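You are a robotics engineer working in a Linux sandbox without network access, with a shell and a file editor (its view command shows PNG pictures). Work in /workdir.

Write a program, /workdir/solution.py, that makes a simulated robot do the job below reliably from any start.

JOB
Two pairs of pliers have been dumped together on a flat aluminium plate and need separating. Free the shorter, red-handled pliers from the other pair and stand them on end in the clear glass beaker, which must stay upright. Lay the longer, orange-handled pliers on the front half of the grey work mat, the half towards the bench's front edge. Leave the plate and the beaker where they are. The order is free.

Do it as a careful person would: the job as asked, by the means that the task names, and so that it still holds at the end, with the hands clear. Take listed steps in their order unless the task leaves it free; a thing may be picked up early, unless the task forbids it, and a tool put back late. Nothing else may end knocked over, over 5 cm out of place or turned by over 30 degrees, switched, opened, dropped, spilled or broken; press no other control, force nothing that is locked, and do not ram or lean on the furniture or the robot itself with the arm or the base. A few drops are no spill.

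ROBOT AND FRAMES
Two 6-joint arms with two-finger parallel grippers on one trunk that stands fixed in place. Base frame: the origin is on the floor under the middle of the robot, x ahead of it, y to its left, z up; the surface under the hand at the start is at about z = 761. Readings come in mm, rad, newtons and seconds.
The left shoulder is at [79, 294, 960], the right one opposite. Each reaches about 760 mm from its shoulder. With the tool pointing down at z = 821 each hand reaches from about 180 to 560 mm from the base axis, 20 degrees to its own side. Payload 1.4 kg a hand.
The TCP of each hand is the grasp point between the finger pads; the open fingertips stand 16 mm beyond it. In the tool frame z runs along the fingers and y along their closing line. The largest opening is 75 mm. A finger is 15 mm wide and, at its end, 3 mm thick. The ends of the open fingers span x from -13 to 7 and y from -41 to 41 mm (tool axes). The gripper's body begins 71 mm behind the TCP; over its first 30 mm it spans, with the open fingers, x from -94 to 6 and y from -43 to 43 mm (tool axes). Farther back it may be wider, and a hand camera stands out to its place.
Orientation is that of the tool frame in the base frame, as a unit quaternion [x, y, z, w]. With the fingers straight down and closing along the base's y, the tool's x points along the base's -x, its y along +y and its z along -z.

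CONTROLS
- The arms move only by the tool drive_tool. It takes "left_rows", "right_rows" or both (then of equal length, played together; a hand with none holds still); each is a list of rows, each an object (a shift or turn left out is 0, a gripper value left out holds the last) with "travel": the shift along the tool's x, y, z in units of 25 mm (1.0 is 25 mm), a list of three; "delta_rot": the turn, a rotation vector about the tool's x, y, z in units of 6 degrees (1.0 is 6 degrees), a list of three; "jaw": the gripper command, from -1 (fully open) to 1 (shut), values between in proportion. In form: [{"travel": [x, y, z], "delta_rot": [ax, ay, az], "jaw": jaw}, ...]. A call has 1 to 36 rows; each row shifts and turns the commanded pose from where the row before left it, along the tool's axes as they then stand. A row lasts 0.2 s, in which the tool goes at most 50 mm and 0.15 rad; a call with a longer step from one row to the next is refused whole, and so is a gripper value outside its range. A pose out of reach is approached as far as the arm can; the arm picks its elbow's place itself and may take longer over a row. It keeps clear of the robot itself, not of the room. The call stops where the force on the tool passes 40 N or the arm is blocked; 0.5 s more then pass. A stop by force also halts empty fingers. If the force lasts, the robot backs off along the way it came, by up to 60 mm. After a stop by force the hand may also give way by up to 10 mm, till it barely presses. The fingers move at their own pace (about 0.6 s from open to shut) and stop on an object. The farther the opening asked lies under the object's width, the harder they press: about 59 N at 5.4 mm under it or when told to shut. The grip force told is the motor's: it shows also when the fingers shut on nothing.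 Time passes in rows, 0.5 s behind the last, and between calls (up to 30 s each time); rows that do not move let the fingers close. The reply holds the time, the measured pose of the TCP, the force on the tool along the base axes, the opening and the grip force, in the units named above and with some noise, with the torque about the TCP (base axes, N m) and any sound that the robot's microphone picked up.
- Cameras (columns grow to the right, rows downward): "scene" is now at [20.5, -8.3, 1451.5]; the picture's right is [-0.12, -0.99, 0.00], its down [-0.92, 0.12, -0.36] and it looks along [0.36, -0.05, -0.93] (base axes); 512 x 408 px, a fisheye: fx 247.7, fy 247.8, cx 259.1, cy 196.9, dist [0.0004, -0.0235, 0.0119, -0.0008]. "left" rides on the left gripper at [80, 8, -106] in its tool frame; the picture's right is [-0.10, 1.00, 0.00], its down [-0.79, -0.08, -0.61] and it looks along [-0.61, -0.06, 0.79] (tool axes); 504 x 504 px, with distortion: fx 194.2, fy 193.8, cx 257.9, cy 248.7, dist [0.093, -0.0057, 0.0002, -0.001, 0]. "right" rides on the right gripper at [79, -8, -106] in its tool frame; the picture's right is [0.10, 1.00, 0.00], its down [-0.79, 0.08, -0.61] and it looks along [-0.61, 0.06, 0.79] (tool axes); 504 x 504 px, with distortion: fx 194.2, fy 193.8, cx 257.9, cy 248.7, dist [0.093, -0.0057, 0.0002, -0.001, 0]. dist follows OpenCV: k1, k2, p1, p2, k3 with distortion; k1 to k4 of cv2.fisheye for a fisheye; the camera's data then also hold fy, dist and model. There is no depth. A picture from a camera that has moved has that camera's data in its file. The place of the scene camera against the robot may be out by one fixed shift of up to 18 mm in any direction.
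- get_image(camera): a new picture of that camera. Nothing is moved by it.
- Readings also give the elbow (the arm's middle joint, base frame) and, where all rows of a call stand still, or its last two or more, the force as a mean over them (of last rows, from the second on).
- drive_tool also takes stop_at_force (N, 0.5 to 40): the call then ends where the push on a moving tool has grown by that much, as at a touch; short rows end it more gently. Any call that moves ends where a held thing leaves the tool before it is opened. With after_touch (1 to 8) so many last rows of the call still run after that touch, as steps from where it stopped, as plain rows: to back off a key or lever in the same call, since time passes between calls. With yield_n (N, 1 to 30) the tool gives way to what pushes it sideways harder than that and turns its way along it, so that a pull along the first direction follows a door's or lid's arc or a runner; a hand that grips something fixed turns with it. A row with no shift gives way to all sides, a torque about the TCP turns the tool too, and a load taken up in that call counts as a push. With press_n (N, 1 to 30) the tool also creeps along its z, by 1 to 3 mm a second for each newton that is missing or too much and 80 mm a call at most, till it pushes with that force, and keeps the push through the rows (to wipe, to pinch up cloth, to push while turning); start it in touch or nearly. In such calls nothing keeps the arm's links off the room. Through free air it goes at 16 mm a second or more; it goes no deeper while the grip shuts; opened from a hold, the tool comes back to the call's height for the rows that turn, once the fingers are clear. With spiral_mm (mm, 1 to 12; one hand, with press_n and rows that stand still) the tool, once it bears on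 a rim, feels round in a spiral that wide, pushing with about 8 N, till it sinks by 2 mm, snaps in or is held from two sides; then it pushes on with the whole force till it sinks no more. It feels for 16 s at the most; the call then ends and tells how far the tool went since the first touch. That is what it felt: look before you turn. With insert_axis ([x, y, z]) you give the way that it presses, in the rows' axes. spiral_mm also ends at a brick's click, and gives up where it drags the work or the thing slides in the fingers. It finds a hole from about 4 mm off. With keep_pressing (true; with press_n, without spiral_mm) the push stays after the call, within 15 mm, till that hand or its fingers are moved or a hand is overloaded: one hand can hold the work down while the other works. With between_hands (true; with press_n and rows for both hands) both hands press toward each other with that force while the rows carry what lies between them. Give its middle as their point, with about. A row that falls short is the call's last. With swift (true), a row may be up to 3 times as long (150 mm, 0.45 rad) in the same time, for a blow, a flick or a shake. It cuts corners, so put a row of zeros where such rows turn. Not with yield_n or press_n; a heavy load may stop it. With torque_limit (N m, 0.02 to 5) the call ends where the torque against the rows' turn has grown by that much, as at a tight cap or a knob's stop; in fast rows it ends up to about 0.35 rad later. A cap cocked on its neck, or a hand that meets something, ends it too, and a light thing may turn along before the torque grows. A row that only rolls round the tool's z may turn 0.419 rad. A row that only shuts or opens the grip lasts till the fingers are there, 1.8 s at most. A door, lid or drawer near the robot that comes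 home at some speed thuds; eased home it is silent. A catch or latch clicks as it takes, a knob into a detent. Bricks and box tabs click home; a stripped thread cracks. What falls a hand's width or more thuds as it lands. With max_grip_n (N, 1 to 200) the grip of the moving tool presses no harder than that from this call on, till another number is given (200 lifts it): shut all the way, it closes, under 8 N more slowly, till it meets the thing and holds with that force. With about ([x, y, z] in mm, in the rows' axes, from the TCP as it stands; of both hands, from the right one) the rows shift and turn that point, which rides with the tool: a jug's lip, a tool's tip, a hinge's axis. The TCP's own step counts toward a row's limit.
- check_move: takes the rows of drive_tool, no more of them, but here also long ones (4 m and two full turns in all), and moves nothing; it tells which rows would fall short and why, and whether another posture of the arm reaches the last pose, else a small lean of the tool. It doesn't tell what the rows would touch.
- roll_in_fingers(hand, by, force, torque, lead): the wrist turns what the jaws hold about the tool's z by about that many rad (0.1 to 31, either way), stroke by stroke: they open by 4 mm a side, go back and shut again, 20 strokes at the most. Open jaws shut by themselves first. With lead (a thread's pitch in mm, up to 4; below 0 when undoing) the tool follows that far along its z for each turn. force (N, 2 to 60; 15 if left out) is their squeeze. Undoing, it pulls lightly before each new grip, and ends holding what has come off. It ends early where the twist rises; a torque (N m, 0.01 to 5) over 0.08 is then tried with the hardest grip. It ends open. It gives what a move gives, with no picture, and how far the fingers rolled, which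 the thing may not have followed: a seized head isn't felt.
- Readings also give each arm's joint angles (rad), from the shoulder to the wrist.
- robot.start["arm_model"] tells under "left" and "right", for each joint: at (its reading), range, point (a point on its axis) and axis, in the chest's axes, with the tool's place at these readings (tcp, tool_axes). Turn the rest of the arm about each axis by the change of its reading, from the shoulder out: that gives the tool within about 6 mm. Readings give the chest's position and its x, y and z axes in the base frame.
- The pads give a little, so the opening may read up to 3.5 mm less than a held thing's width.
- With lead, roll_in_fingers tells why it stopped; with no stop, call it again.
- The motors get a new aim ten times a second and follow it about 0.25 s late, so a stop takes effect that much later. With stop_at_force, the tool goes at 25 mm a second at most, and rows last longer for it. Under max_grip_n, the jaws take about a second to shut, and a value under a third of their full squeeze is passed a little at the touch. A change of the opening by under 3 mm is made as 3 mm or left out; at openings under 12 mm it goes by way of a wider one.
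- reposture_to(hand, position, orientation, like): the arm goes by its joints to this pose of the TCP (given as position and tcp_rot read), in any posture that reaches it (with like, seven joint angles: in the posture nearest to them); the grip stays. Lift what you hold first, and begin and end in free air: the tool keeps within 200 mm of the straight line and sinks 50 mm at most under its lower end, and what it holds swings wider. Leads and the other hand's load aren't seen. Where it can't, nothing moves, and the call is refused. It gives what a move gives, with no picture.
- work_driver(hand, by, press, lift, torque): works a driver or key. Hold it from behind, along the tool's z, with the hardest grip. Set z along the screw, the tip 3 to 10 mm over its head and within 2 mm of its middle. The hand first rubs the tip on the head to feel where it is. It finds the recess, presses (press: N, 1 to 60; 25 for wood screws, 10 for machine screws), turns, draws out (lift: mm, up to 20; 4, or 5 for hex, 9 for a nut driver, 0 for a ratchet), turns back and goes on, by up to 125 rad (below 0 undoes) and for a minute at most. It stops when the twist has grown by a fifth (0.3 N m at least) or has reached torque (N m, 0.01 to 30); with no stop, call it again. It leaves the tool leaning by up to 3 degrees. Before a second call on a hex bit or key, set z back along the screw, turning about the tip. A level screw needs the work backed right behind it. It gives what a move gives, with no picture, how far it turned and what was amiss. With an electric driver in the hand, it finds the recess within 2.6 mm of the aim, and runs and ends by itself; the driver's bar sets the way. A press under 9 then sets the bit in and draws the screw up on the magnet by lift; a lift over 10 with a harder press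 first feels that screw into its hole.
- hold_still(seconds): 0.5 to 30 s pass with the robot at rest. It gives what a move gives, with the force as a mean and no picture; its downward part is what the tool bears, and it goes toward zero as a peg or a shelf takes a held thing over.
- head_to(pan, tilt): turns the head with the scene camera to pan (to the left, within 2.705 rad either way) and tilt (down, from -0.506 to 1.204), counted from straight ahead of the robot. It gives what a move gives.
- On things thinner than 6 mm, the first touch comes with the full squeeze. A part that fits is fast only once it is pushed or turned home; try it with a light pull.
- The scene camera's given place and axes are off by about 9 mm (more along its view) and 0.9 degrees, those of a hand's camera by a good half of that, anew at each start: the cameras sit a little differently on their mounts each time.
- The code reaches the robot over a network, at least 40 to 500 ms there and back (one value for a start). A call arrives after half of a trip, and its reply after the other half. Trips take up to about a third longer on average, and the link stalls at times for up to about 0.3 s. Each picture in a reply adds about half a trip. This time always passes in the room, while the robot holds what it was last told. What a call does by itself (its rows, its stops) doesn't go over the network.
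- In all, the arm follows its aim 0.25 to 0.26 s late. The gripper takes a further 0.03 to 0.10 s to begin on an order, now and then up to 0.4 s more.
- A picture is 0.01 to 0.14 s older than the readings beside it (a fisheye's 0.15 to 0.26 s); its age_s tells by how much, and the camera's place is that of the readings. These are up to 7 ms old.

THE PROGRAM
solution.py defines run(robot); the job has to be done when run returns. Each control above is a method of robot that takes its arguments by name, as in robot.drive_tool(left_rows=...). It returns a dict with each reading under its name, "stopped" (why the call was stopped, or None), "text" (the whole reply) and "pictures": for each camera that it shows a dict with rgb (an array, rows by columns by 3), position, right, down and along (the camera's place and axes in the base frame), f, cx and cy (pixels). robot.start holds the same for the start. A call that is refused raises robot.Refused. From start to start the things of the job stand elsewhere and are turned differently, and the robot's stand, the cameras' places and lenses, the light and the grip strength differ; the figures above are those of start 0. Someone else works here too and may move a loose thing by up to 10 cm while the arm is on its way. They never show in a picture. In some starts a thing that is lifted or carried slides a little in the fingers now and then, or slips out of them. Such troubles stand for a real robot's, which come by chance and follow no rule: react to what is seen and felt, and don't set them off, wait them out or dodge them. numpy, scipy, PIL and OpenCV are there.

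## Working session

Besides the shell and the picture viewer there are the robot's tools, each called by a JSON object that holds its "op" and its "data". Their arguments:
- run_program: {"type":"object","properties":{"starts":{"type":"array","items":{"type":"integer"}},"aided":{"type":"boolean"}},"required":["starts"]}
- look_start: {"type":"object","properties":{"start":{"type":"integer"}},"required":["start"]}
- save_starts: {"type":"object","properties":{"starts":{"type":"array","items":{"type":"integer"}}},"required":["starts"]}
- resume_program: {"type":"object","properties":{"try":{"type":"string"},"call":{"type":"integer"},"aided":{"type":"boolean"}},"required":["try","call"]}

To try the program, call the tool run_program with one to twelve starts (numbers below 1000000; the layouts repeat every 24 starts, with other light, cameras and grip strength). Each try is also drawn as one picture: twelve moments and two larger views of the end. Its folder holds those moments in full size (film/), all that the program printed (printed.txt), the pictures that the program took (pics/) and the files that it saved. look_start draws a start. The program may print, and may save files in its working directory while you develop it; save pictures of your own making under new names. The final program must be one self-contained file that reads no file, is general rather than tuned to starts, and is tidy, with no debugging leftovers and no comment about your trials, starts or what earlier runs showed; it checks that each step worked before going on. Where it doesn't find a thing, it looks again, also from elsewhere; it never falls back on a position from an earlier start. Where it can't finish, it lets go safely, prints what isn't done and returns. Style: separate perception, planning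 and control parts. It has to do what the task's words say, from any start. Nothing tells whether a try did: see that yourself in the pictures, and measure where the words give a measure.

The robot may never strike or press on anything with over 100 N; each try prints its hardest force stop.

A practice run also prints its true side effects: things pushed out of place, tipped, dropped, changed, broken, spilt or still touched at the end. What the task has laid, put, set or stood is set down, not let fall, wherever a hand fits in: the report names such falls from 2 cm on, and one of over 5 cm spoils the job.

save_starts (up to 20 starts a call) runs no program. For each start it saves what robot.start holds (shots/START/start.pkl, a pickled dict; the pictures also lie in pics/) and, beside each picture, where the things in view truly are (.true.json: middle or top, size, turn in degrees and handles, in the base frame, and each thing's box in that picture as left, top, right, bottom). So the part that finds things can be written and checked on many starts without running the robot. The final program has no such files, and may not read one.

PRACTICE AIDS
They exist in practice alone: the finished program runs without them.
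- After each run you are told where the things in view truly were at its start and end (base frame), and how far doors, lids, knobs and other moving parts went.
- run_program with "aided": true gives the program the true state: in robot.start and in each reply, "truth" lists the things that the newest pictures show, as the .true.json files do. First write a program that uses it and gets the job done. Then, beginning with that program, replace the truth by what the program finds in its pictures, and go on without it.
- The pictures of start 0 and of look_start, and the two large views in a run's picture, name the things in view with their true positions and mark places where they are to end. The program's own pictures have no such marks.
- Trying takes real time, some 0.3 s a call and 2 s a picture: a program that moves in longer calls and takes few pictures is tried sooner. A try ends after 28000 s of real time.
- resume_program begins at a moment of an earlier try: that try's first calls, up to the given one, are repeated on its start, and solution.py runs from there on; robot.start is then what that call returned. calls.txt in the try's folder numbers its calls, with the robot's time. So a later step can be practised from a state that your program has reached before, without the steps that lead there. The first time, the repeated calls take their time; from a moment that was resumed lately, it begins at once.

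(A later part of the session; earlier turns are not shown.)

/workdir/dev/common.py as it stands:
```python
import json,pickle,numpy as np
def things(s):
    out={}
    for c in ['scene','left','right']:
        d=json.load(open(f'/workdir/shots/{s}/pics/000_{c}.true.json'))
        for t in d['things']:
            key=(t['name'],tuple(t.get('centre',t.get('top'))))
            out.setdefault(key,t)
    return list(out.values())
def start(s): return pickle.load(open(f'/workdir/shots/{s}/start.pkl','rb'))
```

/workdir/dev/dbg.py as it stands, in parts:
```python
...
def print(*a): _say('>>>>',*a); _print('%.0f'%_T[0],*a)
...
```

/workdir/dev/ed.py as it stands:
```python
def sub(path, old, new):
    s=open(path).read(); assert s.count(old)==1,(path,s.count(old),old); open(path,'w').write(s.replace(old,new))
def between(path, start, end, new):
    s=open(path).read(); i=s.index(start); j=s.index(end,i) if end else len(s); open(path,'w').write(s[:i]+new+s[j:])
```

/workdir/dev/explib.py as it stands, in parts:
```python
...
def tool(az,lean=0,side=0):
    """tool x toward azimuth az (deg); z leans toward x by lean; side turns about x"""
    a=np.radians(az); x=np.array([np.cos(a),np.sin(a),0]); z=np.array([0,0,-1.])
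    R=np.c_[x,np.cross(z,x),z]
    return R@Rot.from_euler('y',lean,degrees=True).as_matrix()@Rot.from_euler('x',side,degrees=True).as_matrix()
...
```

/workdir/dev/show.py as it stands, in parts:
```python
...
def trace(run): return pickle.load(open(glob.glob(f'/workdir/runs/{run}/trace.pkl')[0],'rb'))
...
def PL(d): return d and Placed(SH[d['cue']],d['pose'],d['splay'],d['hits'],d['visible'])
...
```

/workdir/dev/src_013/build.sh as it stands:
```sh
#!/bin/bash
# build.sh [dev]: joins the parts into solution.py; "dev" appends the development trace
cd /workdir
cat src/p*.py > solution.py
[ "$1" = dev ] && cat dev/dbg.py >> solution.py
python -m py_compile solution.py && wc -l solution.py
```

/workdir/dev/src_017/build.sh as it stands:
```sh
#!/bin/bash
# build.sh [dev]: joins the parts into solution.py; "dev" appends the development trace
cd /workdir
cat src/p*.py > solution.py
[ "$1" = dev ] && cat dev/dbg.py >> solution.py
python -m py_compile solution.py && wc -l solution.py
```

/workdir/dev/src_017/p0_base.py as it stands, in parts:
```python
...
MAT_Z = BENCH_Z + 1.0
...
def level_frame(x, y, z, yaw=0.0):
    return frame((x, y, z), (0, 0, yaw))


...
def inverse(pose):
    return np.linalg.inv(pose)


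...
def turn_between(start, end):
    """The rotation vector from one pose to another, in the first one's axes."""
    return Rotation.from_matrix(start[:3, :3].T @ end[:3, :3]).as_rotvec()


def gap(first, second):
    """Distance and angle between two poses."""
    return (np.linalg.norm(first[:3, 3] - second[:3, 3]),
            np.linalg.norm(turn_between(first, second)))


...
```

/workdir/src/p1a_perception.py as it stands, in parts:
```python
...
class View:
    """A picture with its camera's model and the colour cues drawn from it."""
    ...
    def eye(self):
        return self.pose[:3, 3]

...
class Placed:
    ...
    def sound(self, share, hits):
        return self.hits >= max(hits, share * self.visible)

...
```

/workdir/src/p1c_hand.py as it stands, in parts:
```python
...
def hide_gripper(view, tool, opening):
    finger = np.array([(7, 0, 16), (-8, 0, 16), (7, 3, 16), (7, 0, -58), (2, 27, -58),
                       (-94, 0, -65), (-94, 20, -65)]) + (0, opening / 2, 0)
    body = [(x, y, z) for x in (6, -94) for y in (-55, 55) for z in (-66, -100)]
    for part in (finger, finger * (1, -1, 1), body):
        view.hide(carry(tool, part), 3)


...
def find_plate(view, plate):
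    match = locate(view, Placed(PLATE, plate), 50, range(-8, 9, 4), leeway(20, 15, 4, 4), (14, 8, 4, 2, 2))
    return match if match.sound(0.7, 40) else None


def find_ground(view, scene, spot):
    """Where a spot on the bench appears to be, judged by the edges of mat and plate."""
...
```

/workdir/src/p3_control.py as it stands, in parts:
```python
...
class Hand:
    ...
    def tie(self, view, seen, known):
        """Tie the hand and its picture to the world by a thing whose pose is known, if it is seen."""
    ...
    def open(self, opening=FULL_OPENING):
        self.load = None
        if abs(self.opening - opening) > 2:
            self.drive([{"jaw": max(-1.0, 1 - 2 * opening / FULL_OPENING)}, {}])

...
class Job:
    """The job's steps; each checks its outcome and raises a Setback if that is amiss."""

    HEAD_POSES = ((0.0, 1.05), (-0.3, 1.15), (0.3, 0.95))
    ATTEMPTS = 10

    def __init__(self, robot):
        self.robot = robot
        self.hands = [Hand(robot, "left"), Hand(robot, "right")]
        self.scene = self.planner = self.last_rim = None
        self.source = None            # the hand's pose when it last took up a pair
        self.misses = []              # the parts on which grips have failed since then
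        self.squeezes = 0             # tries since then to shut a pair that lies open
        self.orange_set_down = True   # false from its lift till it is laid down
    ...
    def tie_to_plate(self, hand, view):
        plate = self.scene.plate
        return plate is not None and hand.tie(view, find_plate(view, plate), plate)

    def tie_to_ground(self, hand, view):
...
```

```bash
cd /workdir && sed -n 1,200p runs/020_start15/trace.txt | sed -E 's/ +/ /g' | cut -c1-170 | grep -vE "move to|sweep|tie d" | head -150; cat dev/show2.py
```

```text
 8.9 #3 SCENE plate [396. 7.2] rim [ 379.6 -313.1] stands False {'orange': [398, 47, 776, -89, 0, 82], 'red': [406, 48, 788, -91, 1, 94]}
 8.9 PICK red ['handles', 'finish'] ('0.61', 'left', 12, 1, 25, -4.0, 75)
 17.9 #4 near 77/77 [404.1 47.2 786. ] [-91.8 -1.1 6.2] splay 0.2
 17.9 #4 near FAILED 18/17 [396.1 46.9 776. ] [-90.3 -0.5 -0.4] splay -0.1
 17.9 PICK red ['handles', 'finish'] ('1.00', 'left', 12, 1, 30, -4.8, 75)
 24.6 #5 near 93/94 [405.2 47. 788.7] [-92.1 -2.5 8.5] splay 0.1
 27.9 #6 near 93/94 [404.8 47.4 789.2] [-92.2 -3.4 9. ] splay 0.0
 33.1 #7 near 93/94 [404.8 47.7 789.3] [-92.4 -4.3 9.2] splay 0.0
 37.7 shut 53.6 fingers 4 [-6. 0.5 1.7]
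 42.3 !! drive_tool stopped in row 6 (left hand): the held thing left the tool; the commanded pose is now the measured one | []
 42.3 >>>> Setback: the red pliers have slipped out of the fingers.
 48.5 #8 SCENE plate [396.3 6.7] rim [ 380.1 -313.2] stands False {'orange': [403, 48, 776, -93, 1, 71], 'red': [395, 59, 788, -97, 0, 94]}
 48.5 PICK red ['handles', 'finish'] ('0.82', 'left', 12, 1, 20, 6.7, 75)
 60.5 #9 near 92/94 [394. 57.7 786.9] [-97.8 -1.9 -4.1] splay 0.2
 60.5 #9 near 32/31 [403.4 47.1 775.2] [-93.5 -0.5 0.2] splay 0.5
 60.5 PICK red ['handles', 'finish'] ('0.56', 'left', 12, 1, 25, 6.5, 75)
 64.6 #10 near 92/94 [393.4 58.3 787.2] [-97.6 -2. -4.7] splay 0.1
 68.6 #11 near 91/94 [393.4 58.4 787. ] [-97.6 -2. -3.3] splay 0.2
 71.5 #12 near 80/81 [392.7 58.9 786.9] [-97.4 -2.1 -0.9] splay 0.2
 79.0 shut 55.7 fingers 5 [-6. 0.5 1.7]
 83.4 !! drive_tool stopped in row 4 (left hand): the held thing left the tool; the commanded pose is now the measured one | []
 83.4 >>>> Setback: the red pliers have slipped out of the fingers.
 89.5 #13 SCENE plate [396.5 7. ] rim [ 379.9 -313.1] stands False {'orange': [394, 61, 776, -92, 0, 70], 'red': [390, 67, 788, -105, 0, 94]}
 89.5 PICK red ['handles', 'finish'] ('0.91', 'left', 12, 1, 20, 4.2, 75)
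101.4 #14 near 93/94 [389.1 66.1 789.5] [-104.6 -2.1 0.5] splay 0.2
101.4 #14 near 30/27 [393.7 60.4 775.1] [-92.7 -0.6 -0.3] splay 0.3
101.4 PICK red ['handles', 'finish'] ('0.95', 'left', 12, 1, 20, 4.0, 75)
105.6 #15 near 85/94 [388.8 66.1 790.2] [-104.9 -0.9 -0.5] splay 0.2
111.7 #16 near 87/94 [388.7 66.3 788.7] [-105.1 -1.8 0.9] splay 0.3
114.6 #17 near 88/90 [388.7 66.3 788.5] [-105.1 -2.1 1. ] splay 0.3
120.0 shut 56.8 fingers 5 [-6. 0.5 1.7]
124.3 #18 held 67/68 change [ 3.6 -0.6 1.2] [-7.3 -1.7 -0.9] grip at [5.5 1.1 9.9] splay 0.1
124.3 #18 held 22/27 change [ 0.1 -2.4 -0. ] [ 0.1 -0.1 -0. ] grip at [ 4.1 -0.6 23.8] splay 0.2
140.0 touch True lowest z 786.4 ypr [-112.3 -3.9 0.5] lag [-3.6 9.5 -7.2]
143.9 >>>> Setback: the orange pliers came along.
149.8 #19 SCENE plate [396.5 7. ] rim [ 379.9 -313.1] stands False {'orange': [396, 60, 776, -92, 0, 72], 'red': [397, 62, 788, -112, 0, 94]}
149.8 PICK red ['handles', 'finish'] ('0.43', 'left', 12, 1, 12, 1.0, 75)
149.8 PICK red ['handles', 'put_aside'] ('1.00', 'left', 12, -1, 25, 5.0, 75)
149.8 PICK red ['head', 'put_aside'] ('0.62', 'left', 96, -1, 13, -0.1, 68)
165.2 #20 near 94/94 [395.6 61.8 789.4] [-111.8 -0.6 -1.9] splay 0.1
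165.2 #20 near 33/33 [395.2 60.4 774.9] [-92.4 -0.7 -0.2] splay 0.1
165.2 PICK red ['handles', 'finish'] ('0.55', 'left', 12, 1, 12, 1.7, 75)
165.2 PICK red ['handles', 'put_aside'] ('0.95', 'left', 12, -1, 20, 5.2, 75)
165.2 PICK red ['head', 'put_aside'] ('0.90', 'left', 96, -1, 1, -0.3, 69)
171.4 #21 near 69/72 [394.9 60.6 789.1] [-111.8 -1.1 -0.5] splay 0.3
176.4 #22 near 62/65 [394.9 61.3 790.7] [-111.7 -1. 1.5] splay 0.2
182.4 #23 near 60/64 [395.1 61.3 790.6] [-111.9 -1.2 1.8] splay 0.2
190.1 shut 24.6 fingers 5 [-6. 0.5 1.7]
194.4 #24 held 60/61 change [ 0.3 -5.8 0.1] [ 3.3 -0.2 -0.4] grip at [92.9 0.2 8.2] splay 0.2
194.4 #24 held FAILED 1/7 change [-15.6 -4.9 -23.2] [-2.2 -9.3 -3.8] grip at [111.4 -23.1 29. ] splay -0.1
194.4 #24 ground 79/78
194.4 LAY 1.07 (array([333.4, 228.4, 769. ]), array([-105., 0., 0.]))
198.9 #25 held 63/64 change [ 1.3 3.5 -9.3] [-2.1 -4.4 -2.8] grip at [92.7 -0.5 10.4] splay 0.2
198.9 #25 ground 128/137
200.9 #26 held 62/64 change [-0.1 0.1 -0.2] [ 0. 0.1 -0.1] grip at [92.8 -0.6 10.8] splay 0.3
200.9 #26 ground 109/114
204.5 #27 held 66/66 change [ 0.3 1.5 -6.2] [-1. -3. -0.1] grip at [93.3 -0.5 12.2] splay 0.3
204.5 #27 ground 91/94
218.6 touch True lowest z 771.1 ypr [-105.1 0.3 1. ] lag [-1.5 -3.3 6. ]
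218.6 #28 held 65/66 change [-0. 0.1 -0.2] [-0. -0. 0.] grip at [93.3 -0.7 12.3] splay 0.2
218.6 #28 ground 82/87
234.0 #29 SCENE plate [395.9 6.8] rim [ 379.8 -313. ] stands False {'orange': [395, 60, 776, -93, 0, 94], 'red': [350, 268, 768, -106, 0, 92]}
234.0 PICK red ['handles', 'finish'] ('1.02', 'left', 12, 1, 25, 0.0, 74)
241.8 #30 near 94/94 [350.3 267.8 765.7] [-105.5 -0.2 -0. ] splay 0.1
241.8 PICK red ['handles', 'finish'] ('1.02', 'left', 12, 1, 25, 0.0, 75)
247.7 #31 plate FAILED 34/40
247.7 #31 ground 60/68
247.7 #31 near 93/94 [350.4 269.4 766.5] [-105.7 -0.4 -0. ] splay 0.2
250.8 #32 plate FAILED 24/30
250.8 #32 ground 41/52
250.8 #32 near 94/94 [348. 268. 767.] [-104.9 -0.2 0.3] splay 0.3
254.7 #33 plate FAILED 18/25
254.7 #33 ground 34/43
254.7 #33 near 92/94 [350.7 270.6 767.4] [-106. -0.2 0.3] splay 0.3
261.6 touch True tips z 762.6 lag [-0. -0.1 10.5]
263.3 shut 53.9 fingers 5 [-6. 0.5 1.7]
267.5 #34 held 62/65 change [ 0.4 0.3 -0.1] [ 0.4 -0.5 -0. ] grip at [ 6.6 -0.3 14.9] splay 0.5
267.5 #34 ground 93/99
267.5 STAND 1.03 -75 dip 25
274.3 !! drive_tool stopped in row 25 (left hand): the held thing left the tool; the commanded pose is now the measured one | ['heard: thud']
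274.3 >>>> Setback: the red pliers have slipped out of the fingers.
280.1 #35 SCENE plate [396. 7.3] rim [ 379.7 -313. ] stands False {'orange': [396, 61, 776, -93, 0, 94], 'red': [503, 315, 769, -96, 0, 90]}
280.1 PICK red ['handles', 'finish'] None
280.1 PICK red ['handles', 'put_aside'] ('0.90', 'left', 12, -1, 0, 0.0, 75)
280.1 PICK red ['head', 'put_aside'] ('0.25', 'left', 96, 1, 10, 0.1, 69)
294.4 #36 near 87/94 [506.5 334.8 767. ] [-95.8 -0.3 -0.2] splay 0.3
294.4 PICK red ['handles', 'finish'] None
294.4 PICK red ['handles', 'put_aside'] ('0.71', 'left', 4, -1, 12, 0.0, 75)
294.4 PICK red ['head', 'put_aside'] ('0.42', 'left', 84, -1, -10, -0.0, 71)
299.4 #37 plate FAILED 0/0
299.4 #37 ground FAILED 11/42
299.4 #37 near 69/94 [519.3 348.4 765.7] [-90.3 0.1 -0.1] splay -1.3
304.8 #38 plate FAILED 0/3
304.8 #38 ground FAILED 8/36
304.8 #38 near 66/94 [527.6 339.4 764.1] [-89.4 0.6 0.1] splay -1.3
311.2 #39 plate FAILED 0/2
311.2 #39 ground FAILED 11/33
311.2 #39 near 80/94 [531. 338.1 763. ] [-89.5 0.8 0.1] splay -1.2
319.1 touch True tips z 758.3 lag [ 0.9 -0.7 10.9]
321.0 shut 13.0 fingers 5 [-6. 0.5 1.7]
322.6 >>>> Setback: the fingers did not shut on the red pliers alone.
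344.4 #40 SCENE plate [395.9 7.2] rim [ 380. -312.8] stands False {'orange': [395, 61, 776, -93, 0, 94], 'red': [521, 313, 769, -101, 0, 92]}
344.4 PICK red ['handles', 'finish'] None
344.4 PICK red ['handles', 'put_aside'] ('0.50', 'left', 30, 1, -10, 0.0, 75)
344.4 PICK red ['head', 'put_aside'] ('0.25', 'left', 96, 1, 11, -0.1, 69)
353.6 #41 near 93/94 [519.4 311.3 767.3] [-101.2 -0.7 -0.1] splay -0.4
353.6 PICK red ['handles', 'finish'] None
353.6 PICK red ['handles', 'put_aside'] ('0.50', 'left', 30, 1, -10, 0.0, 74)
353.6 PICK red ['head', 'put_aside'] ('0.25', 'left', 96, 1, 11, -0.0, 69)
360.3 #42 plate FAILED 19/24
360.3 #42 ground 48/72
360.3 #42 near 78/86 [521.3 316.4 768.8] [-101.4 -0.1 0. ] splay 0.2
363.6 #43 plate FAILED 10/13
363.6 #43 ground 33/51
363.6 #43 near 60/70 [520.5 317.8 768.8] [-101. -0. 0.1] splay 0.3
# show2.py cols zoom box run:n,n run:n,n ...
from show import *
a=sys.argv; box=tuple(map(int,a[3].split(','))) if a[3]!='-' else None; ims=[]
for x in a[4:]:
    r,ns=x.split(':'); L=trace(r.replace('_','_start'))['log']
    ims+=[overlay(L,int(n),float(a[2]),box) for n in ns.split(',')]
sheet(ims,int(a[1]))
```

```bash
cd /workdir/dev && python show2.py 2 1.4 - 020_15:18,24,37,39 && cat show.py
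```

```text
# show.py RUN n1,n2,.. [cols] [zoom] [box]
from load import *
import sys
def trace(run): return pickle.load(open(glob.glob(f'/workdir/runs/{run}/trace.pkl')[0],'rb'))
SH={'red':RED,'orange':ORANGE,'line':RIM,'grey':PLATE}
def PL(d): return d and Placed(SH[d['cue']],d['pose'],d['splay'],d['hits'],d['visible'])
def overlay(L,n,zoom=1,box=None):
    E=[e for e in L if e['n']==n and 'pic' in e]; v=View(E[0]['pic']); o=np.array(box[:2] if box else (0,0))
    im=v.rgb if box is None else v.rgb[box[1]:box[3],box[0]:box[2]]; im=cv2.resize(im,None,fx=zoom,fy=zoom,interpolation=cv2.INTER_CUBIC if zoom>1 else cv2.INTER_AREA)
    for e in E:
        v.pose=e['pose']; it=[]
        if 'm' in e and (e['kind']!='standing' or e['m']['hits']>30): it=[(PL(e['m']),(255,0,255) if e['kind']=='plate' else (0,255,0))]
        if e['kind']=='look': it=[(Placed(Outline.fingertips(e['opening']),e['tool']),(0,255,255))]
        if e['kind']=='ground': it=[(Placed(Outline('grey',e['pts'],e['pts']),np.eye(4)),(255,0,255))]
        if e['kind']=='scene' and e['scene']:
            s=e['scene']; it=[(p,(0,255,0)) for p in[Placed(MAT,s['mat']),Placed(PLATE,s['plate']),Placed(RIM,s['rim'])]+[PL(p) for p in s['lying']] if p.pose is not None]
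        for m,col in it:
            for p in (v.project(carry(m.pose,m.shape.splayed(m.shape.outline(carry(inverse(m.pose),v.eye))[0],m.splay)))-o+.5)*zoom-.5: cv2.circle(im,tuple(int(a) for a in np.round(p)),1 if zoom>=.8 and not v.fisheye else 0,col,-1)
    cv2.putText(im,str(n),(4,16),0,.6,(255,255,0),2); return im
if __name__=='__main__':
    a=sys.argv; L=trace(a[1])['log']; box=tuple(map(int,a[5].split(','))) if len(a)>5 else None
    sheet([overlay(L,int(n),float(a[4]) if len(a)>4 else 1,box) for n in a[2].split(',')],int(a[3]) if len(a)>3 else 4)
```

View /workdir/dev/a.png

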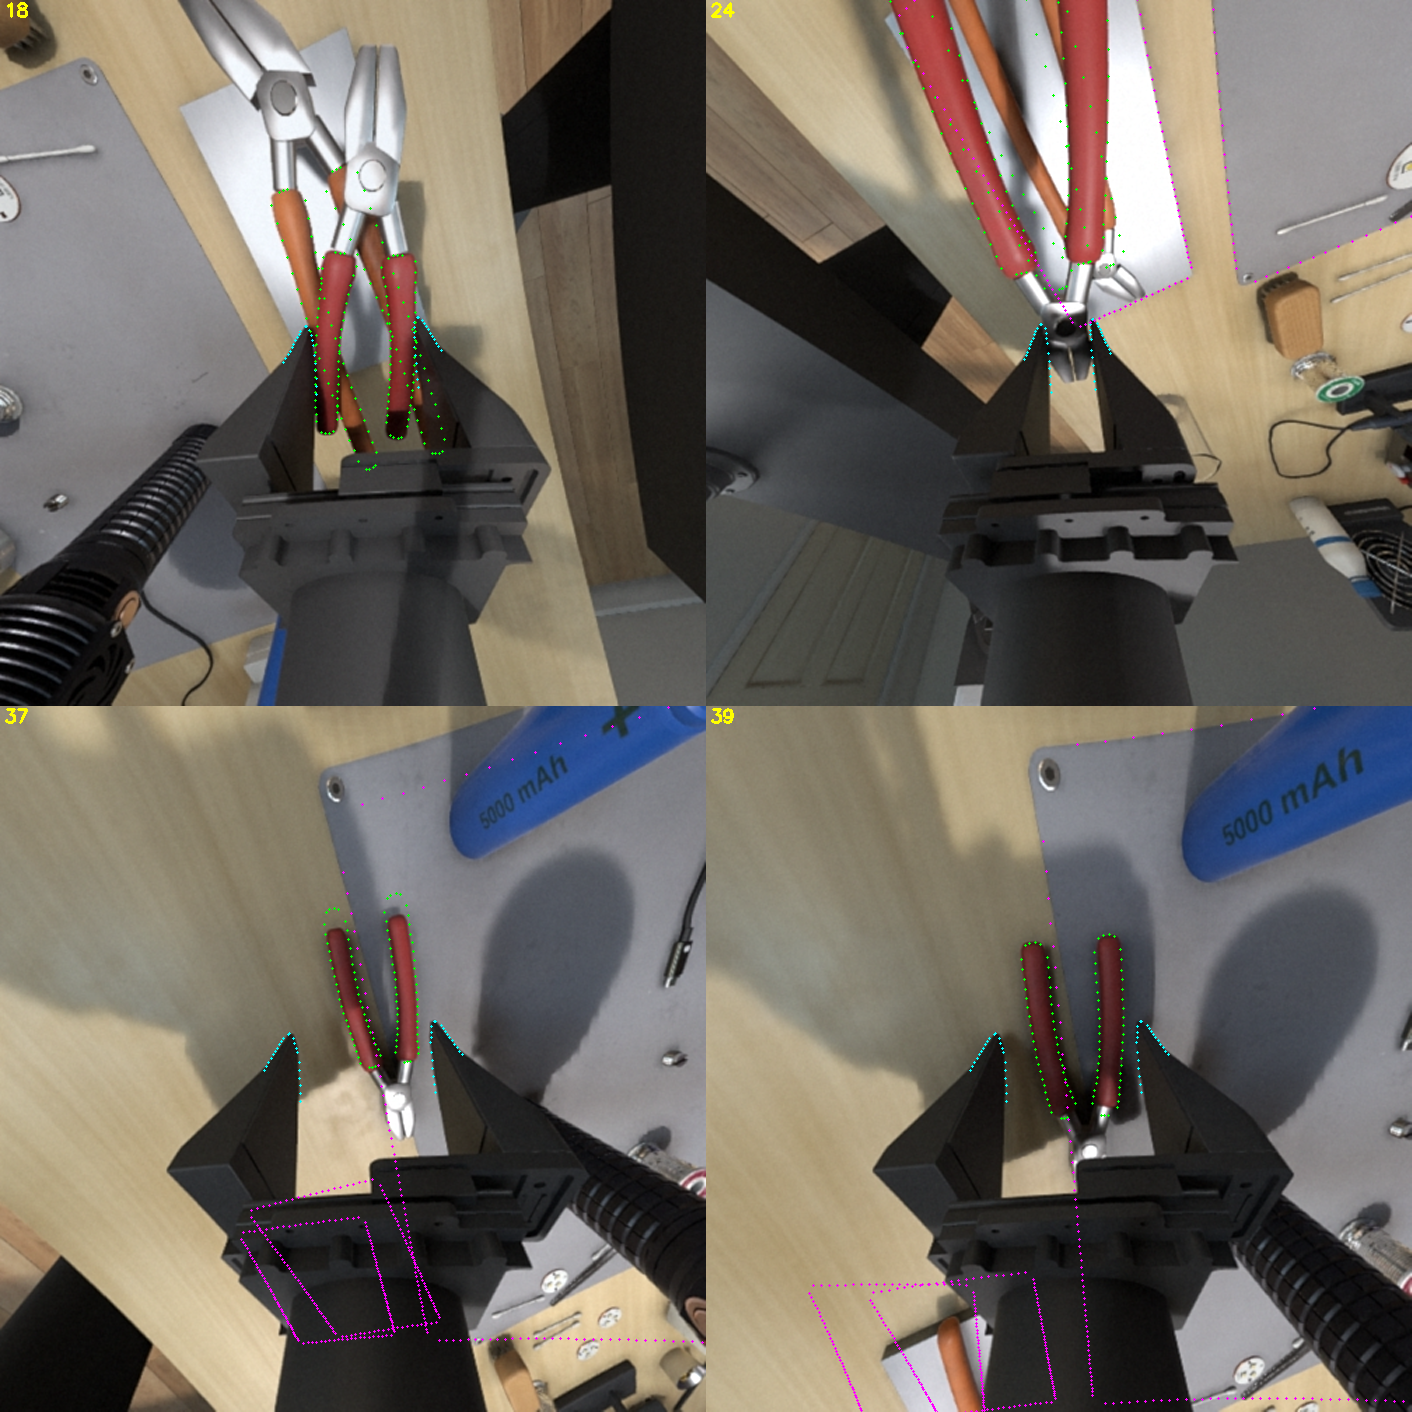

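```bash
cd /workdir && sed -n '/#35 SCENE/,/#44/p' runs/020_start15/trace.txt | sed -E 's/ +/ /g' | cut -c1-190 | grep -v PICK; cd dev; python show2.py 2 1.2 - 020_15:36,37,41,42; cat load.py
```

```text
280.1 #35 SCENE plate [396. 7.3] rim [ 379.7 -313. ] stands False {'orange': [396, 61, 776, -93, 0, 94], 'red': [503, 315, 769, -96, 0, 90]}
294.4 sweep left [474.5 328.6 877.6] lag [-1.8 1.2 2.7] 0.6deg
294.4 #36 tie d [ 38.2 17.7 -13.3] offset [ 64.2 -3.9 -10.7] twist [16.1 -5.2 2.4]
294.4 #36 near 87/94 [506.5 334.8 767. ] [-95.8 -0.3 -0.2] splay 0.3
299.4 move to [506. 330. 819.7] left [ 0.1 -0.4 -0.2] 0.2deg lag [ 0.7 -0.7 -3.8]
299.4 #37 plate FAILED 0/0
299.4 #37 ground FAILED 11/42
299.4 #37 near 69/94 [519.3 348.4 765.7] [-90.3 0.1 -0.1] splay -1.3
304.8 move to [519.3 343.5 795.3] left [-0.5 0.1 -1. ] 0.3deg lag [ 1.6 -0.8 1.3]
304.8 #38 plate FAILED 0/3
304.8 #38 ground FAILED 8/36
304.8 #38 near 66/94 [527.6 339.4 764.1] [-89.4 0.6 0.1] splay -1.3
311.2 move to [527.7 334.4 782.7] left [-2. -0. -1.5] 0.3deg lag [ 0.2 -0.5 1.2]
311.2 #39 plate FAILED 0/2
311.2 #39 ground FAILED 11/33
311.2 #39 near 80/94 [531. 338.1 763. ] [-89.5 0.8 0.1] splay -1.2
314.0 move to [531. 333.1 777.5] left [ 1.4 -0. 0.4] 0.2deg lag [-0.8 -0.4 2.1]
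319.1 touch True tips z 758.3 lag [ 0.9 -0.7 10.9]
321.0 shut 13.0 fingers 5 [-6. 0.5 1.7]
322.6 >>>> Setback: the fingers did not shut on the red pliers alone.
327.9 move to [532.4 333.1 778. ] left [ 8.8 -0.6 -0.5] 1.1deg lag [22.8 -5.9 10.2]
328.9 move to [525.9 335.8 781.1] left [ 5.2 -0.4 -4.4] 0.2deg lag [19.2 -6.3 5.8]
331.5 move to [519. 345.6 794.4] left [-3.1 1.6 -1.1] 0.9deg lag [-1.3 0.2 -3.7]
332.9 move to [506.6 331. 819.6] left [3. 1.3 1.4] 0.9deg lag [ 1.7 1.5 -2.3]
335.4 move to [539.2 326.2 867.1] left [-2.1 -2.7 4.5] 1.0deg lag [-0.4 -1.3 2.2]
343.1 sweep left [ 259.5 410.9 1034.1] lag [ 3.3 0.1 -0.7] 1.0deg
344.4 #40 SCENE plate [395.9 7.2] rim [ 380. -312.8] stands False {'orange': [395, 61, 776, -93, 0, 94], 'red': [521, 313, 769, -101, 0, 92]}
353.6 sweep left [436.5 225.3 896.5] lag [-1.5 1.3 2.5] 0.3deg
353.6 #41 tie d [-39.2 -19.1 12.3] offset [ 25. -23. 1.6] twist [-0.5 1.1 3.5]
353.6 #41 near 93/94 [519.4 311.3 767.3] [-101.2 -0.7 -0.1] splay -0.4
360.3 move to [500.9 218. 822.6] left [ 2.1 1. -0.2] 0.5deg lag [-0.2 -1.9 3.4]
360.3 #42 plate FAILED 19/24
360.3 #42 ground 48/72
360.3 #42 tie d [-1.9 -0.8 6.6] offset [ 23. -23.7 8.2] twist [-0.1 1.5 4.1]
360.3 #42 near 78/86 [521.3 316.4 768.8] [-101.4 -0.1 0. ] splay 0.2
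363.6 move to [502.5 223. 800.1] left [-0.1 0.5 -0.9] 0.3deg lag [ 2.1 -2.8 5. ]
363.6 #43 plate FAILED 10/13
363.6 #43 ground 33/51
363.6 #43 tie d [-0.5 0.8 -0.1] offset [ 22.5 -22.9 8.1] twist [0.2 1.5 3.8]
363.6 #43 near 60/70 [520.5 317.8 768.8] [-101. -0. 0.1] splay 0.3
365.4 move to [502.3 224.3 788.9] left [-1.1 0.6 -0.3] 0.4deg lag [ 2.4 -2.6 4.9]
365.4 #44 plate FAILED 8/10
import pickle,glob,numpy as np
np.set_printoptions(precision=1,suppress=True,linewidth=200)
exec(''.join(open(f).read() for f in sorted(glob.glob('/workdir/src/p*.py'))))
def truth(r):
    t=r['truth']; return {x['name']:x for x in (t['things'] if isinstance(t,dict) else t)}
def toolpose(r,h): return frame(r[h+'_position'],Rotation.from_quat(r[h+'_tcp_rot']).as_matrix())
def logs(pat): 
    for f in sorted(glob.glob(f'/workdir/runs/{pat}/log.pkl')): yield f.split('/')[-2],pickle.load(open(f,'rb'))
def draw(v,items,zoom=1,box=None):
    im=v.rgb if box is None else v.rgb[box[1]:box[3],box[0]:box[2]]; o=np.array(box[:2] if box else (0,0))
    im=cv2.resize(im,None,fx=zoom,fy=zoom,interpolation=cv2.INTER_CUBIC)
    for sh,pose in items:
        for p in (v.project(carry(pose,sh.outline(carry(inverse(pose),v.eye))[0]))-o+.5)*zoom-.5: cv2.circle(im,tuple(int(a) for a in np.round(p)),0 if zoom<2 else 1,(0,255,0),-1)
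    return im
def sheet(ims,cols,out='/workdir/dev/a.png'):
    from PIL import Image
    h=max(i.shape[0] for i in ims); w=max(i.shape[1] for i in ims)
    ims=[np.pad(i,((0,h-i.shape[0]),(0,w-i.shape[1]),(0,0))) for i in ims]; ims+=[ims[0]*0]*(-len(ims)%cols)
    Image.fromarray(np.vstack([np.hstack(ims[i:i+cols]) for i in range(0,len(ims),cols)])).save(out)
def ypr(T): return Rotation.from_matrix(T[:3,:3]).as_euler('ZYX',degrees=True)
from common import things
def beaker_xy(s):
    T={t['name']:t for t in things(s%24)}
    return np.array(T['beaker']['top'][:2]) if 'beaker' in T else np.array(T['lab beaker']['centre'][:2]) if 'lab beaker' in T else np.array([np.nan]*2)
def plate_c(s): return np.array([t for t in things(s%24) if t['name'].startswith('alum')][0]['centre'])
def num(n): return int(n.split('start')[1])
def parked(lg):
    r=lg['log'][0][1]; return r['pictures']['scene'] if 'pictures' in r else r['pic']
```

View /workdir/dev/a.png

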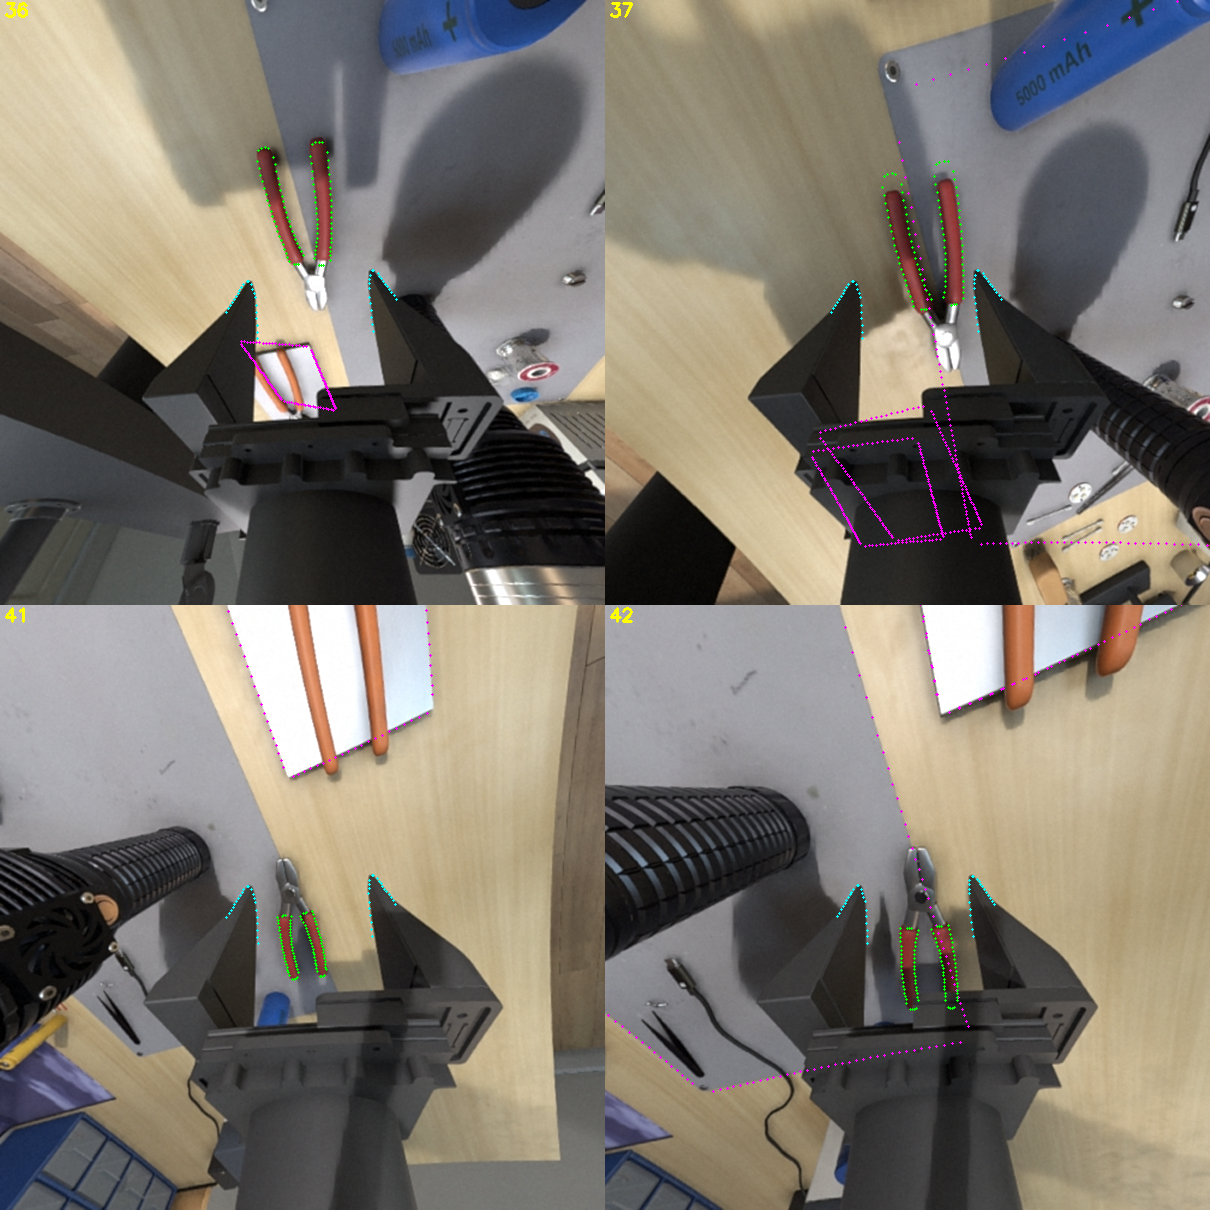

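```bash
cd /workdir/dev && cat > t55.py <<'EOF'
from show import *
rows=[]
for f in sorted(glob.glob('/workdir/runs/0[12]*/trace.pkl')):
    name=f.split('/')[-2]
    if int(name[:3])<15: continue
    L=pickle.load(open(f,'rb'))['log']; tool=None; last=None; off=None
    for e in L:
        if e['kind']=='look': tool=e['tool']; rd=e['reading']; off=tool[:3,3]-rd[:3,3]
        if e['kind'] in('plate','ground','rim'): last=e
        if e['kind']=='tie':
            tw=np.degrees(np.linalg.norm(turn_between(np.eye(4),e['twist'])))
            d=np.linalg.norm(tool[:2,3]-last['plate'][:2,3]) if last['kind']=='plate' else -1
            rows.append((name,e['n'],last['kind'],tw,np.linalg.norm(e['offset']-off),d,e['offset'],last.get('m',{}).get('hits'),last.get('m',{}).get('visible')))
for k in('plate','ground','rim'):
    R=[r for r in rows if r[2]==k]; print(k,len(R),'twist pct',np.percentile([r[3] for r in R],[50,90,99,100]),'doff',np.percentile([r[4] for r in R],[50,90,99,100]))
    for r in sorted(R,key=lambda r:-r[3])[:6]: print('   ',r[0],r[1],'tw %.1f doff %.0f dist %.0f'%r[3:6],r[6],r[7:])
print('far plate ties')
for r in rows:
    if r[2]=='plate' and r[5]>130: print('   ',r[0],r[1],'tw %.1f doff %.0f dist %.0f'%r[3:6],r[6],r[7:])
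EOF
python t55.py
```

```text
plate 499 twist pct [ 2.8  5.7  7.7 17. ] doff [ 1.8  9.3 30.5 45.3]
    020_start15 36 tw 17.0 doff 44 dist 319 [ 64.2  -3.9 -10.7] (50, 67)
    020_start17 18 tw 8.5 doff 1 dist 14 [-18.7 -10.6   4.8] (48, 59)
    017_start17 7 tw 8.3 doff 1 dist 31 [-20.7  -1.7   4.9] (50, 60)
    020_start17 17 tw 8.3 doff 1 dist 15 [-19.  -10.9   5.2] (54, 66)
    016_start17 29 tw 7.8 doff 4 dist 10 [-18.2  -2.9   5.1] (49, 61)
    016_start17 30 tw 7.7 doff 8 dist 10 [-17.8   5.2   5.2] (43, 58)
ground 281 twist pct [ 3.4  6.3 10.6 13.4] doff [ 3.4 10.  19.4 26. ]
    018_start17 57 tw 13.4 doff 20 dist -1 [-38.  -16.3 -10. ] (None, None)
    018_start17 22 tw 10.9 doff 13 dist -1 [-28.5 -12.2   0.2] (None, None)
    018_start17 27 tw 10.7 doff 1 dist -1 [-25.5  -7.5   9.2] (None, None)
    018_start17 12 tw 10.6 doff 5 dist -1 [-25.8  -8.2   2.3] (None, None)
    020_start0 32 tw 10.3 doff 10 dist -1 [-2.2 12.8 12.5] (None, None)
    018_start17 41 tw 10.2 doff 8 dist -1 [-27.   -8.9   7.8] (None, None)
rim 76 twist pct [3.5 5.8 6.6 6.9] doff [ 6.4 14.7 25.9 27.2]
    019_start13 11 tw 6.9 doff 2 dist -1 [ 40.7  18.8 -21.9] (40, 50)
    015_start4 11 tw 6.5 doff 1 dist -1 [ -1.6 -12.  -13.8] (47, 50)
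    018_start11 35 tw 6.4 doff 10 dist -1 [ -4.1 -22.7  -0.3] (37, 41)
    016_start5 10 tw 6.3 doff 5 dist -1 [  4.2  11.5 -15. ] (51, 54)
    016_start5 11 tw 6.2 doff 5 dist -1 [  8.5  11.4 -16.8] (37, 50)
    019_start13 10 tw 6.1 doff 14 dist -1 [ 40.3  19.5 -20.6] (49, 53)
far plate ties
    017_start11 37 tw 2.1 doff 8 dist 200 [  0.1 -14.8   4.4] (67, 68)
    017_start11 38 tw 2.1 doff 2 dist 200 [  1.7 -15.3   5. ] (47, 49)
    017_start11 40 tw 2.0 doff 2 dist 255 [ -1.8 -13.3   4.9] (49, 66)
    017_start11 41 tw 2.6 doff 30 dist 255 [-25.3   1.   17.8] (48, 52)
    017_start11 45 tw 2.1 doff 3 dist 227 [  0.9 -14.    2.7] (78, 79)
    017_start11 46 tw 2.5 doff 2 dist 224 [  0.3 -15.5   1.9] (61, 63)
    017_start11 47 tw 2.4 doff 0 dist 224 [ -0.  -15.7   1.8] (52, 54)
    017_start11 48 tw 2.3 doff 2 dist 224 [  1.  -15.3   2.9] (47, 49)
    017_start11 50 tw 2.1 doff 2 dist 221 [  1.  -13.2   0.7] (77, 80)
    017_start11 51 tw 2.3 doff 1 dist 217 [  0.3 -13.9   1.1] (57, 60)
    017_start11 52 tw 2.2 doff 1 dist 217 [ -0.2 -14.6   1.3] (48, 51)
    017_start11 53 tw 2.3 doff 1 dist 219 [ -0.1 -16.    1. ] (43, 46)
    018_start11 26 tw 2.3 doff 4 dist 225 [ -1.  -12.1  -0.3] (79, 81)
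    018_start11 27 tw 2.2 doff 1 dist 223 [ -1.6 -12.9   0.6] (53, 55)
    018_start11 29 tw 2.2 doff 2 dist 246 [  1.1 -11.9   0.3] (62, 64)
    018_start11 30 tw 2.4 doff 3 dist 245 [  0.2 -14.9  -0.3] (47, 49)
    018_start6 28 tw 2.2 doff 4 dist 266 [  0.8 -12.2   1.8] (45, 46)
    018_start6 33 tw 2.1 doff 3 dist 272 [ -1.1 -14.7   1.4] (44, 44)
    019_start19 19 tw 3.6 doff 9 dist 215 [  8.8 -14.2   7.4] (76, 79)
    019_start19 20 tw 3.9 doff 2 dist 212 [  9.3 -15.    9.3] (44, 46)
    020_start11 26 tw 2.1 doff 4 dist 226 [ -1.5 -12.4  -0.9] (77, 77)
    020_start11 27 tw 2.1 doff 2 dist 225 [ -2.1 -13.7   0.1] (54, 53)
    020_start11 28 tw 2.2 doff 1 dist 226 [ -1.9 -14.7  -0.1] (43, 43)
    020_start15 30 tw 4.4 doff 8 dist 263 [ 25.9 -21.6   2.6] (63, 68)
    020_start15 36 tw 17.0 doff 44 dist 319 [ 64.2  -3.9 -10.7] (50, 67)
    020_start15 41 tw 3.7 doff 45 dist 239 [ 25.  -23.    1.6] (43, 48)
    020_start15 51 tw 4.2 doff 3 dist 238 [ 27.1 -21.2   2.8] (78, 83)
    020_start15 52 tw 4.3 doff 2 dist 236 [ 26.6 -22.    4.3] (42, 47)
    020_start15 56 tw 4.4 doff 1 dist 246 [ 27.5 -21.    2. ] (76, 81)
    020_start15 57 tw 4.4 doff 2 dist 242 [ 26.5 -21.4   3.5] (42, 48)
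    020_start15 61 tw 4.4 doff 1 dist 254 [ 27.4 -20.8   1.5] (76, 81)
    020_start15 62 tw 4.4 doff 2 dist 251 [ 26.1 -21.4   3.3] (40, 45)
```

```bash
cd /workdir/dev && cat > t56.py <<'EOF'
# ground-only tie against plate tie, from the pre-tie pose
from show import *
from types import SimpleNamespace as NS
for f in sorted(glob.glob('/workdir/runs/0[12]*/trace.pkl')):
    name=f.split('/')[-2]
    if int(name[:3])<17: continue
    L=pickle.load(open(f,'rb'))['log']; seen=False
    for i,e in enumerate(L):
        if e['kind']=='scene' and e['scene']: sc=NS(**e['scene'])
        if e['kind']=='look': lk=e
        if e['kind']=='plate':
            d=np.linalg.norm(lk['tool'][:2,3]-e['plate'][:2,3]); first=not seen; seen=True
            if d<130 and not first: continue
            v=View(e['pic']); v.pose=lk['pose']; hide_gripper(v,lk['tool'],lk['opening'])
            spot=level_frame(*lk['tool'][:2,3],MAT_Z); g=find_ground(v,sc,spot); m=PL(e['m'])
            tp=e['plate']@inverse(m.pose)@lk['tool']
            s='%s #%d %s d%.0f plate %d/%d %s moves %.0f |'%(name,e['n'],'FIRST' if first else '',d,m.hits,m.visible,'ok' if m.sound(.7,40) else 'no',gap(tp,lk['tool'])[0])
            if g is None: print(s,'ground none'); continue
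            tg=spot@inverse(g.pose)@lk['tool']; print(s,'ground %d/%d'%(g.hits,g.visible),'diff',tg[:3,3]-tp[:3,3],'%.1fdeg'%np.degrees(gap(tg,tp)[1]))
EOF
python t56.py | grep -E "FIRST|ok \||ok moves|none" | cut -c1-150
```

```text
017_start11 #4 FIRST d37 plate 96/104 ok moves 14 | ground 138/157 diff [ 3.3  4.5 -0.3] 1.7deg
017_start11 #37  d200 plate 67/68 ok moves 8 | ground 120/122 diff [-5.6 -2.8 -4.1] 2.5deg
017_start11 #38  d200 plate 47/49 ok moves 2 | ground 69/70 diff [-5.1  0.2  1.1] 1.8deg
017_start11 #40  d255 plate 49/66 ok moves 2 | ground 119/150 diff [-0.2 -0.9 -2.3] 0.4deg
017_start11 #41  d255 plate 48/52 ok moves 30 | ground 85/108 diff [ 22.8 -15.  -14.3] 3.8deg
017_start11 #42  d271 plate 38/40 no moves 5 | ground none
017_start11 #43  d272 plate 35/38 no moves 5 | ground none
017_start11 #45  d227 plate 78/79 ok moves 3 | ground 138/145 diff [ 0.3 -0.1  0.1] 0.1deg
017_start11 #46  d224 plate 61/63 ok moves 2 | ground 121/129 diff [1.5 1.  0.9] 0.9deg
017_start11 #47  d224 plate 52/54 ok moves 0 | ground 99/111 diff [1.5 1.3 1.1] 1.0deg
017_start11 #48  d224 plate 47/49 ok moves 2 | ground 91/98 diff [1.3 1.1 0.9] 0.9deg
017_start11 #50  d221 plate 77/80 ok moves 2 | ground 132/134 diff [-0.4 -0.4  2.3] 0.5deg
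017_start11 #51  d217 plate 57/60 ok moves 1 | ground 93/98 diff [0.8 0.3 0.8] 0.3deg
017_start11 #52  d217 plate 48/51 ok moves 1 | ground 84/91 diff [1.3 0.6 0.5] 0.7deg
017_start11 #53  d219 plate 43/46 ok moves 1 | ground 64/71 diff [1.  0.2 0.2] 0.5deg
017_start17 #4 FIRST d36 plate 94/102 ok moves 18 | ground 144/172 diff [-2.8  0.2  0.1] 1.0deg
017_start6 #4 FIRST d34 plate 96/104 ok moves 10 | ground 143/164 diff [ 0.3  1.3 -0. ] 0.4deg
018_start11 #4 FIRST d51 plate 77/90 ok moves 16 | ground 127/150 diff [-6.9  4.2  2.5] 3.2deg
018_start11 #26  d225 plate 79/81 ok moves 4 | ground 122/123 diff [-1.3  0.4 -3.9] 1.2deg
018_start11 #27  d223 plate 53/55 ok moves 1 | ground 75/79 diff [-1.1 -0.8 -2.4] 1.0deg
018_start11 #29  d246 plate 62/64 ok moves 2 | ground 96/113 diff [-8.  -4.5 -4.6] 3.5deg
018_start11 #30  d245 plate 47/49 ok moves 3 | ground 61/69 diff [-0.6 -0.4  0.6] 0.5deg
018_start17 #4 FIRST d52 plate 66/68 ok moves 10 | ground 93/110 diff [-1.9  4.5 -1.4] 1.9deg
018_start6 #4 FIRST d50 plate 84/90 ok moves 7 | ground 113/131 diff [ 4.9 -7.9 -4.2] 3.0deg
018_start6 #28  d266 plate 45/46 ok moves 4 | ground 87/98 diff [-0.6 -0.3  0.2] 0.4deg
018_start6 #33  d272 plate 44/44 ok moves 3 | ground 83/94 diff [1.6 1.2 0.7] 0.5deg
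019_start10 #4 FIRST d35 plate 97/106 ok moves 9 | ground 136/173 diff [ 4.9 10.4 -2.7] 3.4deg
019_start13 #4 FIRST d37 plate 100/108 ok moves 33 | ground 124/168 diff [-8.4 -1.2  3.4] 3.3deg
019_start14 #4 FIRST d37 plate 97/106 ok moves 18 | ground 136/167 diff [ 4.   6.1 -2.1] 2.4deg
019_start18 #4 FIRST d38 plate 97/105 ok moves 13 | ground 144/179 diff [ 6.1 10.3 -2. ] 3.5deg
019_start19 #4 FIRST d35 plate 92/102 ok moves 19 | ground 128/146 diff [-3.5 -6.   1.3] 2.3deg
019_start19 #19  d215 plate 76/79 ok moves 9 | ground 120/137 diff [0.3 0.  0.9] 0.2deg
019_start19 #20  d212 plate 44/46 ok moves 2 | ground 67/81 diff [ 0.6  0.3 -0.6] 0.7deg
019_start20 #4 FIRST d43 plate 92/97 ok moves 33 | ground 131/147 diff [-2.4  1.4 -0.3] 1.0deg
019_start6 #4 FIRST d34 plate 94/103 ok moves 10 | ground 140/164 diff [ 0.2  1.7 -0. ] 0.5deg
019_start8 #4 FIRST d37 plate 97/106 ok moves 6 | ground 130/149 diff [-3.4 -7.8  2.8] 2.8deg
020_start0 #4 FIRST d35 plate 97/105 ok moves 19 | ground 111/136 diff [-8.9 -3.4  1. ] 3.4deg
020_start1 #4 FIRST d37 plate 96/105 ok moves 10 | ground 142/163 diff [ 2.6  7.7 -1.2] 2.3deg
020_start11 #4 FIRST d37 plate 95/104 ok moves 14 | ground 135/157 diff [2.1 1.6 0.3] 0.9deg
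020_start11 #26  d226 plate 77/77 ok moves 4 | ground 118/119 diff [-1.3  0.4 -2.1] 1.4deg
020_start11 #27  d225 plate 54/53 ok moves 2 | ground 77/77 diff [ 0.4  0.1 -2.6] 1.3deg
020_start11 #28  d226 plate 43/43 ok moves 1 | ground 61/60 diff [-2.7 -2.2 -2.2] 2.7deg
020_start15 #4 FIRST d37 plate 98/103 ok moves 30 | ground 139/181 diff [ 3.9  8.4 -1.1] 2.8deg
020_start15 #30  d263 plate 63/68 ok moves 8 | ground 112/117 diff [-0.9  0.1  1.9] 0.4deg
020_start15 #36  d319 plate 50/67 ok moves 44 | ground 94/116 diff [-34.  -20.8  14.2] 16.6deg
020_start15 #37  d342 plate 0/0 no moves 62 | ground none
020_start15 #38  d360 plate 0/3 no moves 26 | ground none
020_start15 #39  d353 plate 0/2 no moves 14 | ground none
020_start15 #41  d239 plate 43/48 ok moves 45 | ground none
020_start15 #51  d238 plate 78/83 ok moves 3 | ground 108/127 diff [-5.9 -2.4 -1. ] 2.4deg
020_start15 #52  d236 plate 42/47 ok moves 2 | ground 59/65 diff [-3.9 -2.2 -0.5] 2.4deg
020_start15 #56  d246 plate 76/81 ok moves 1 | ground 120/125 diff [-0.7 -0.4  2.2] 0.5deg
020_start15 #57  d242 plate 42/48 ok moves 2 | ground 60/65 diff [-2.8 -1.5  0.2] 1.6deg
020_start15 #61  d254 plate 76/81 ok moves 1 | ground 119/124 diff [-0.7 -0.3  2.3] 0.6deg
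020_start15 #62  d251 plate 40/45 ok moves 2 | ground 57/62 diff [-3.6 -1.8  0.7] 1.9deg
020_start17 #4 FIRST d36 plate 95/102 ok moves 19 | ground 133/176 diff [-6.3 -6.1  1.6] 2.8deg
020_start21 #4 FIRST d33 plate 98/108 ok moves 6 | ground 134/152 diff [-1.9 -3.2  1.3] 1.3deg
020_start23 #4 FIRST d37 plate 94/102 ok moves 26 | ground 131/152 diff [-1.8 -7.8  1.4] 2.5deg
020_start9 #4 FIRST d33 plate 97/102 ok moves 14 | ground 135/159 diff [-2.3 -0.5  0.5] 0.9deg
```

```bash
cd /workdir && cp -r src dev/src_020 && cat > /tmp/e.py <<'EOF'
exec(open('dev/ed.py').read())
sub('src/p3_control.py','''        plate = self.scene.plate
        return plate is not None and hand.tie(view, find_plate(view, plate), plate)
''','''        """Only a plate that is close by fills enough of the picture to go by it alone."""
        plate = self.scene.plate
        close = plate is not None and gap(hand.pose, plate)[0] < 210
        return close and hand.tie(view, find_plate(view, plate), plate)
''')
sub('src/p3_control.py','    ATTEMPTS = 10\n','    ATTEMPTS = 25  # for each pair\n')
EOF
python /tmp/e.py && src/build.sh dev
```

```text
1725 solution.py
```

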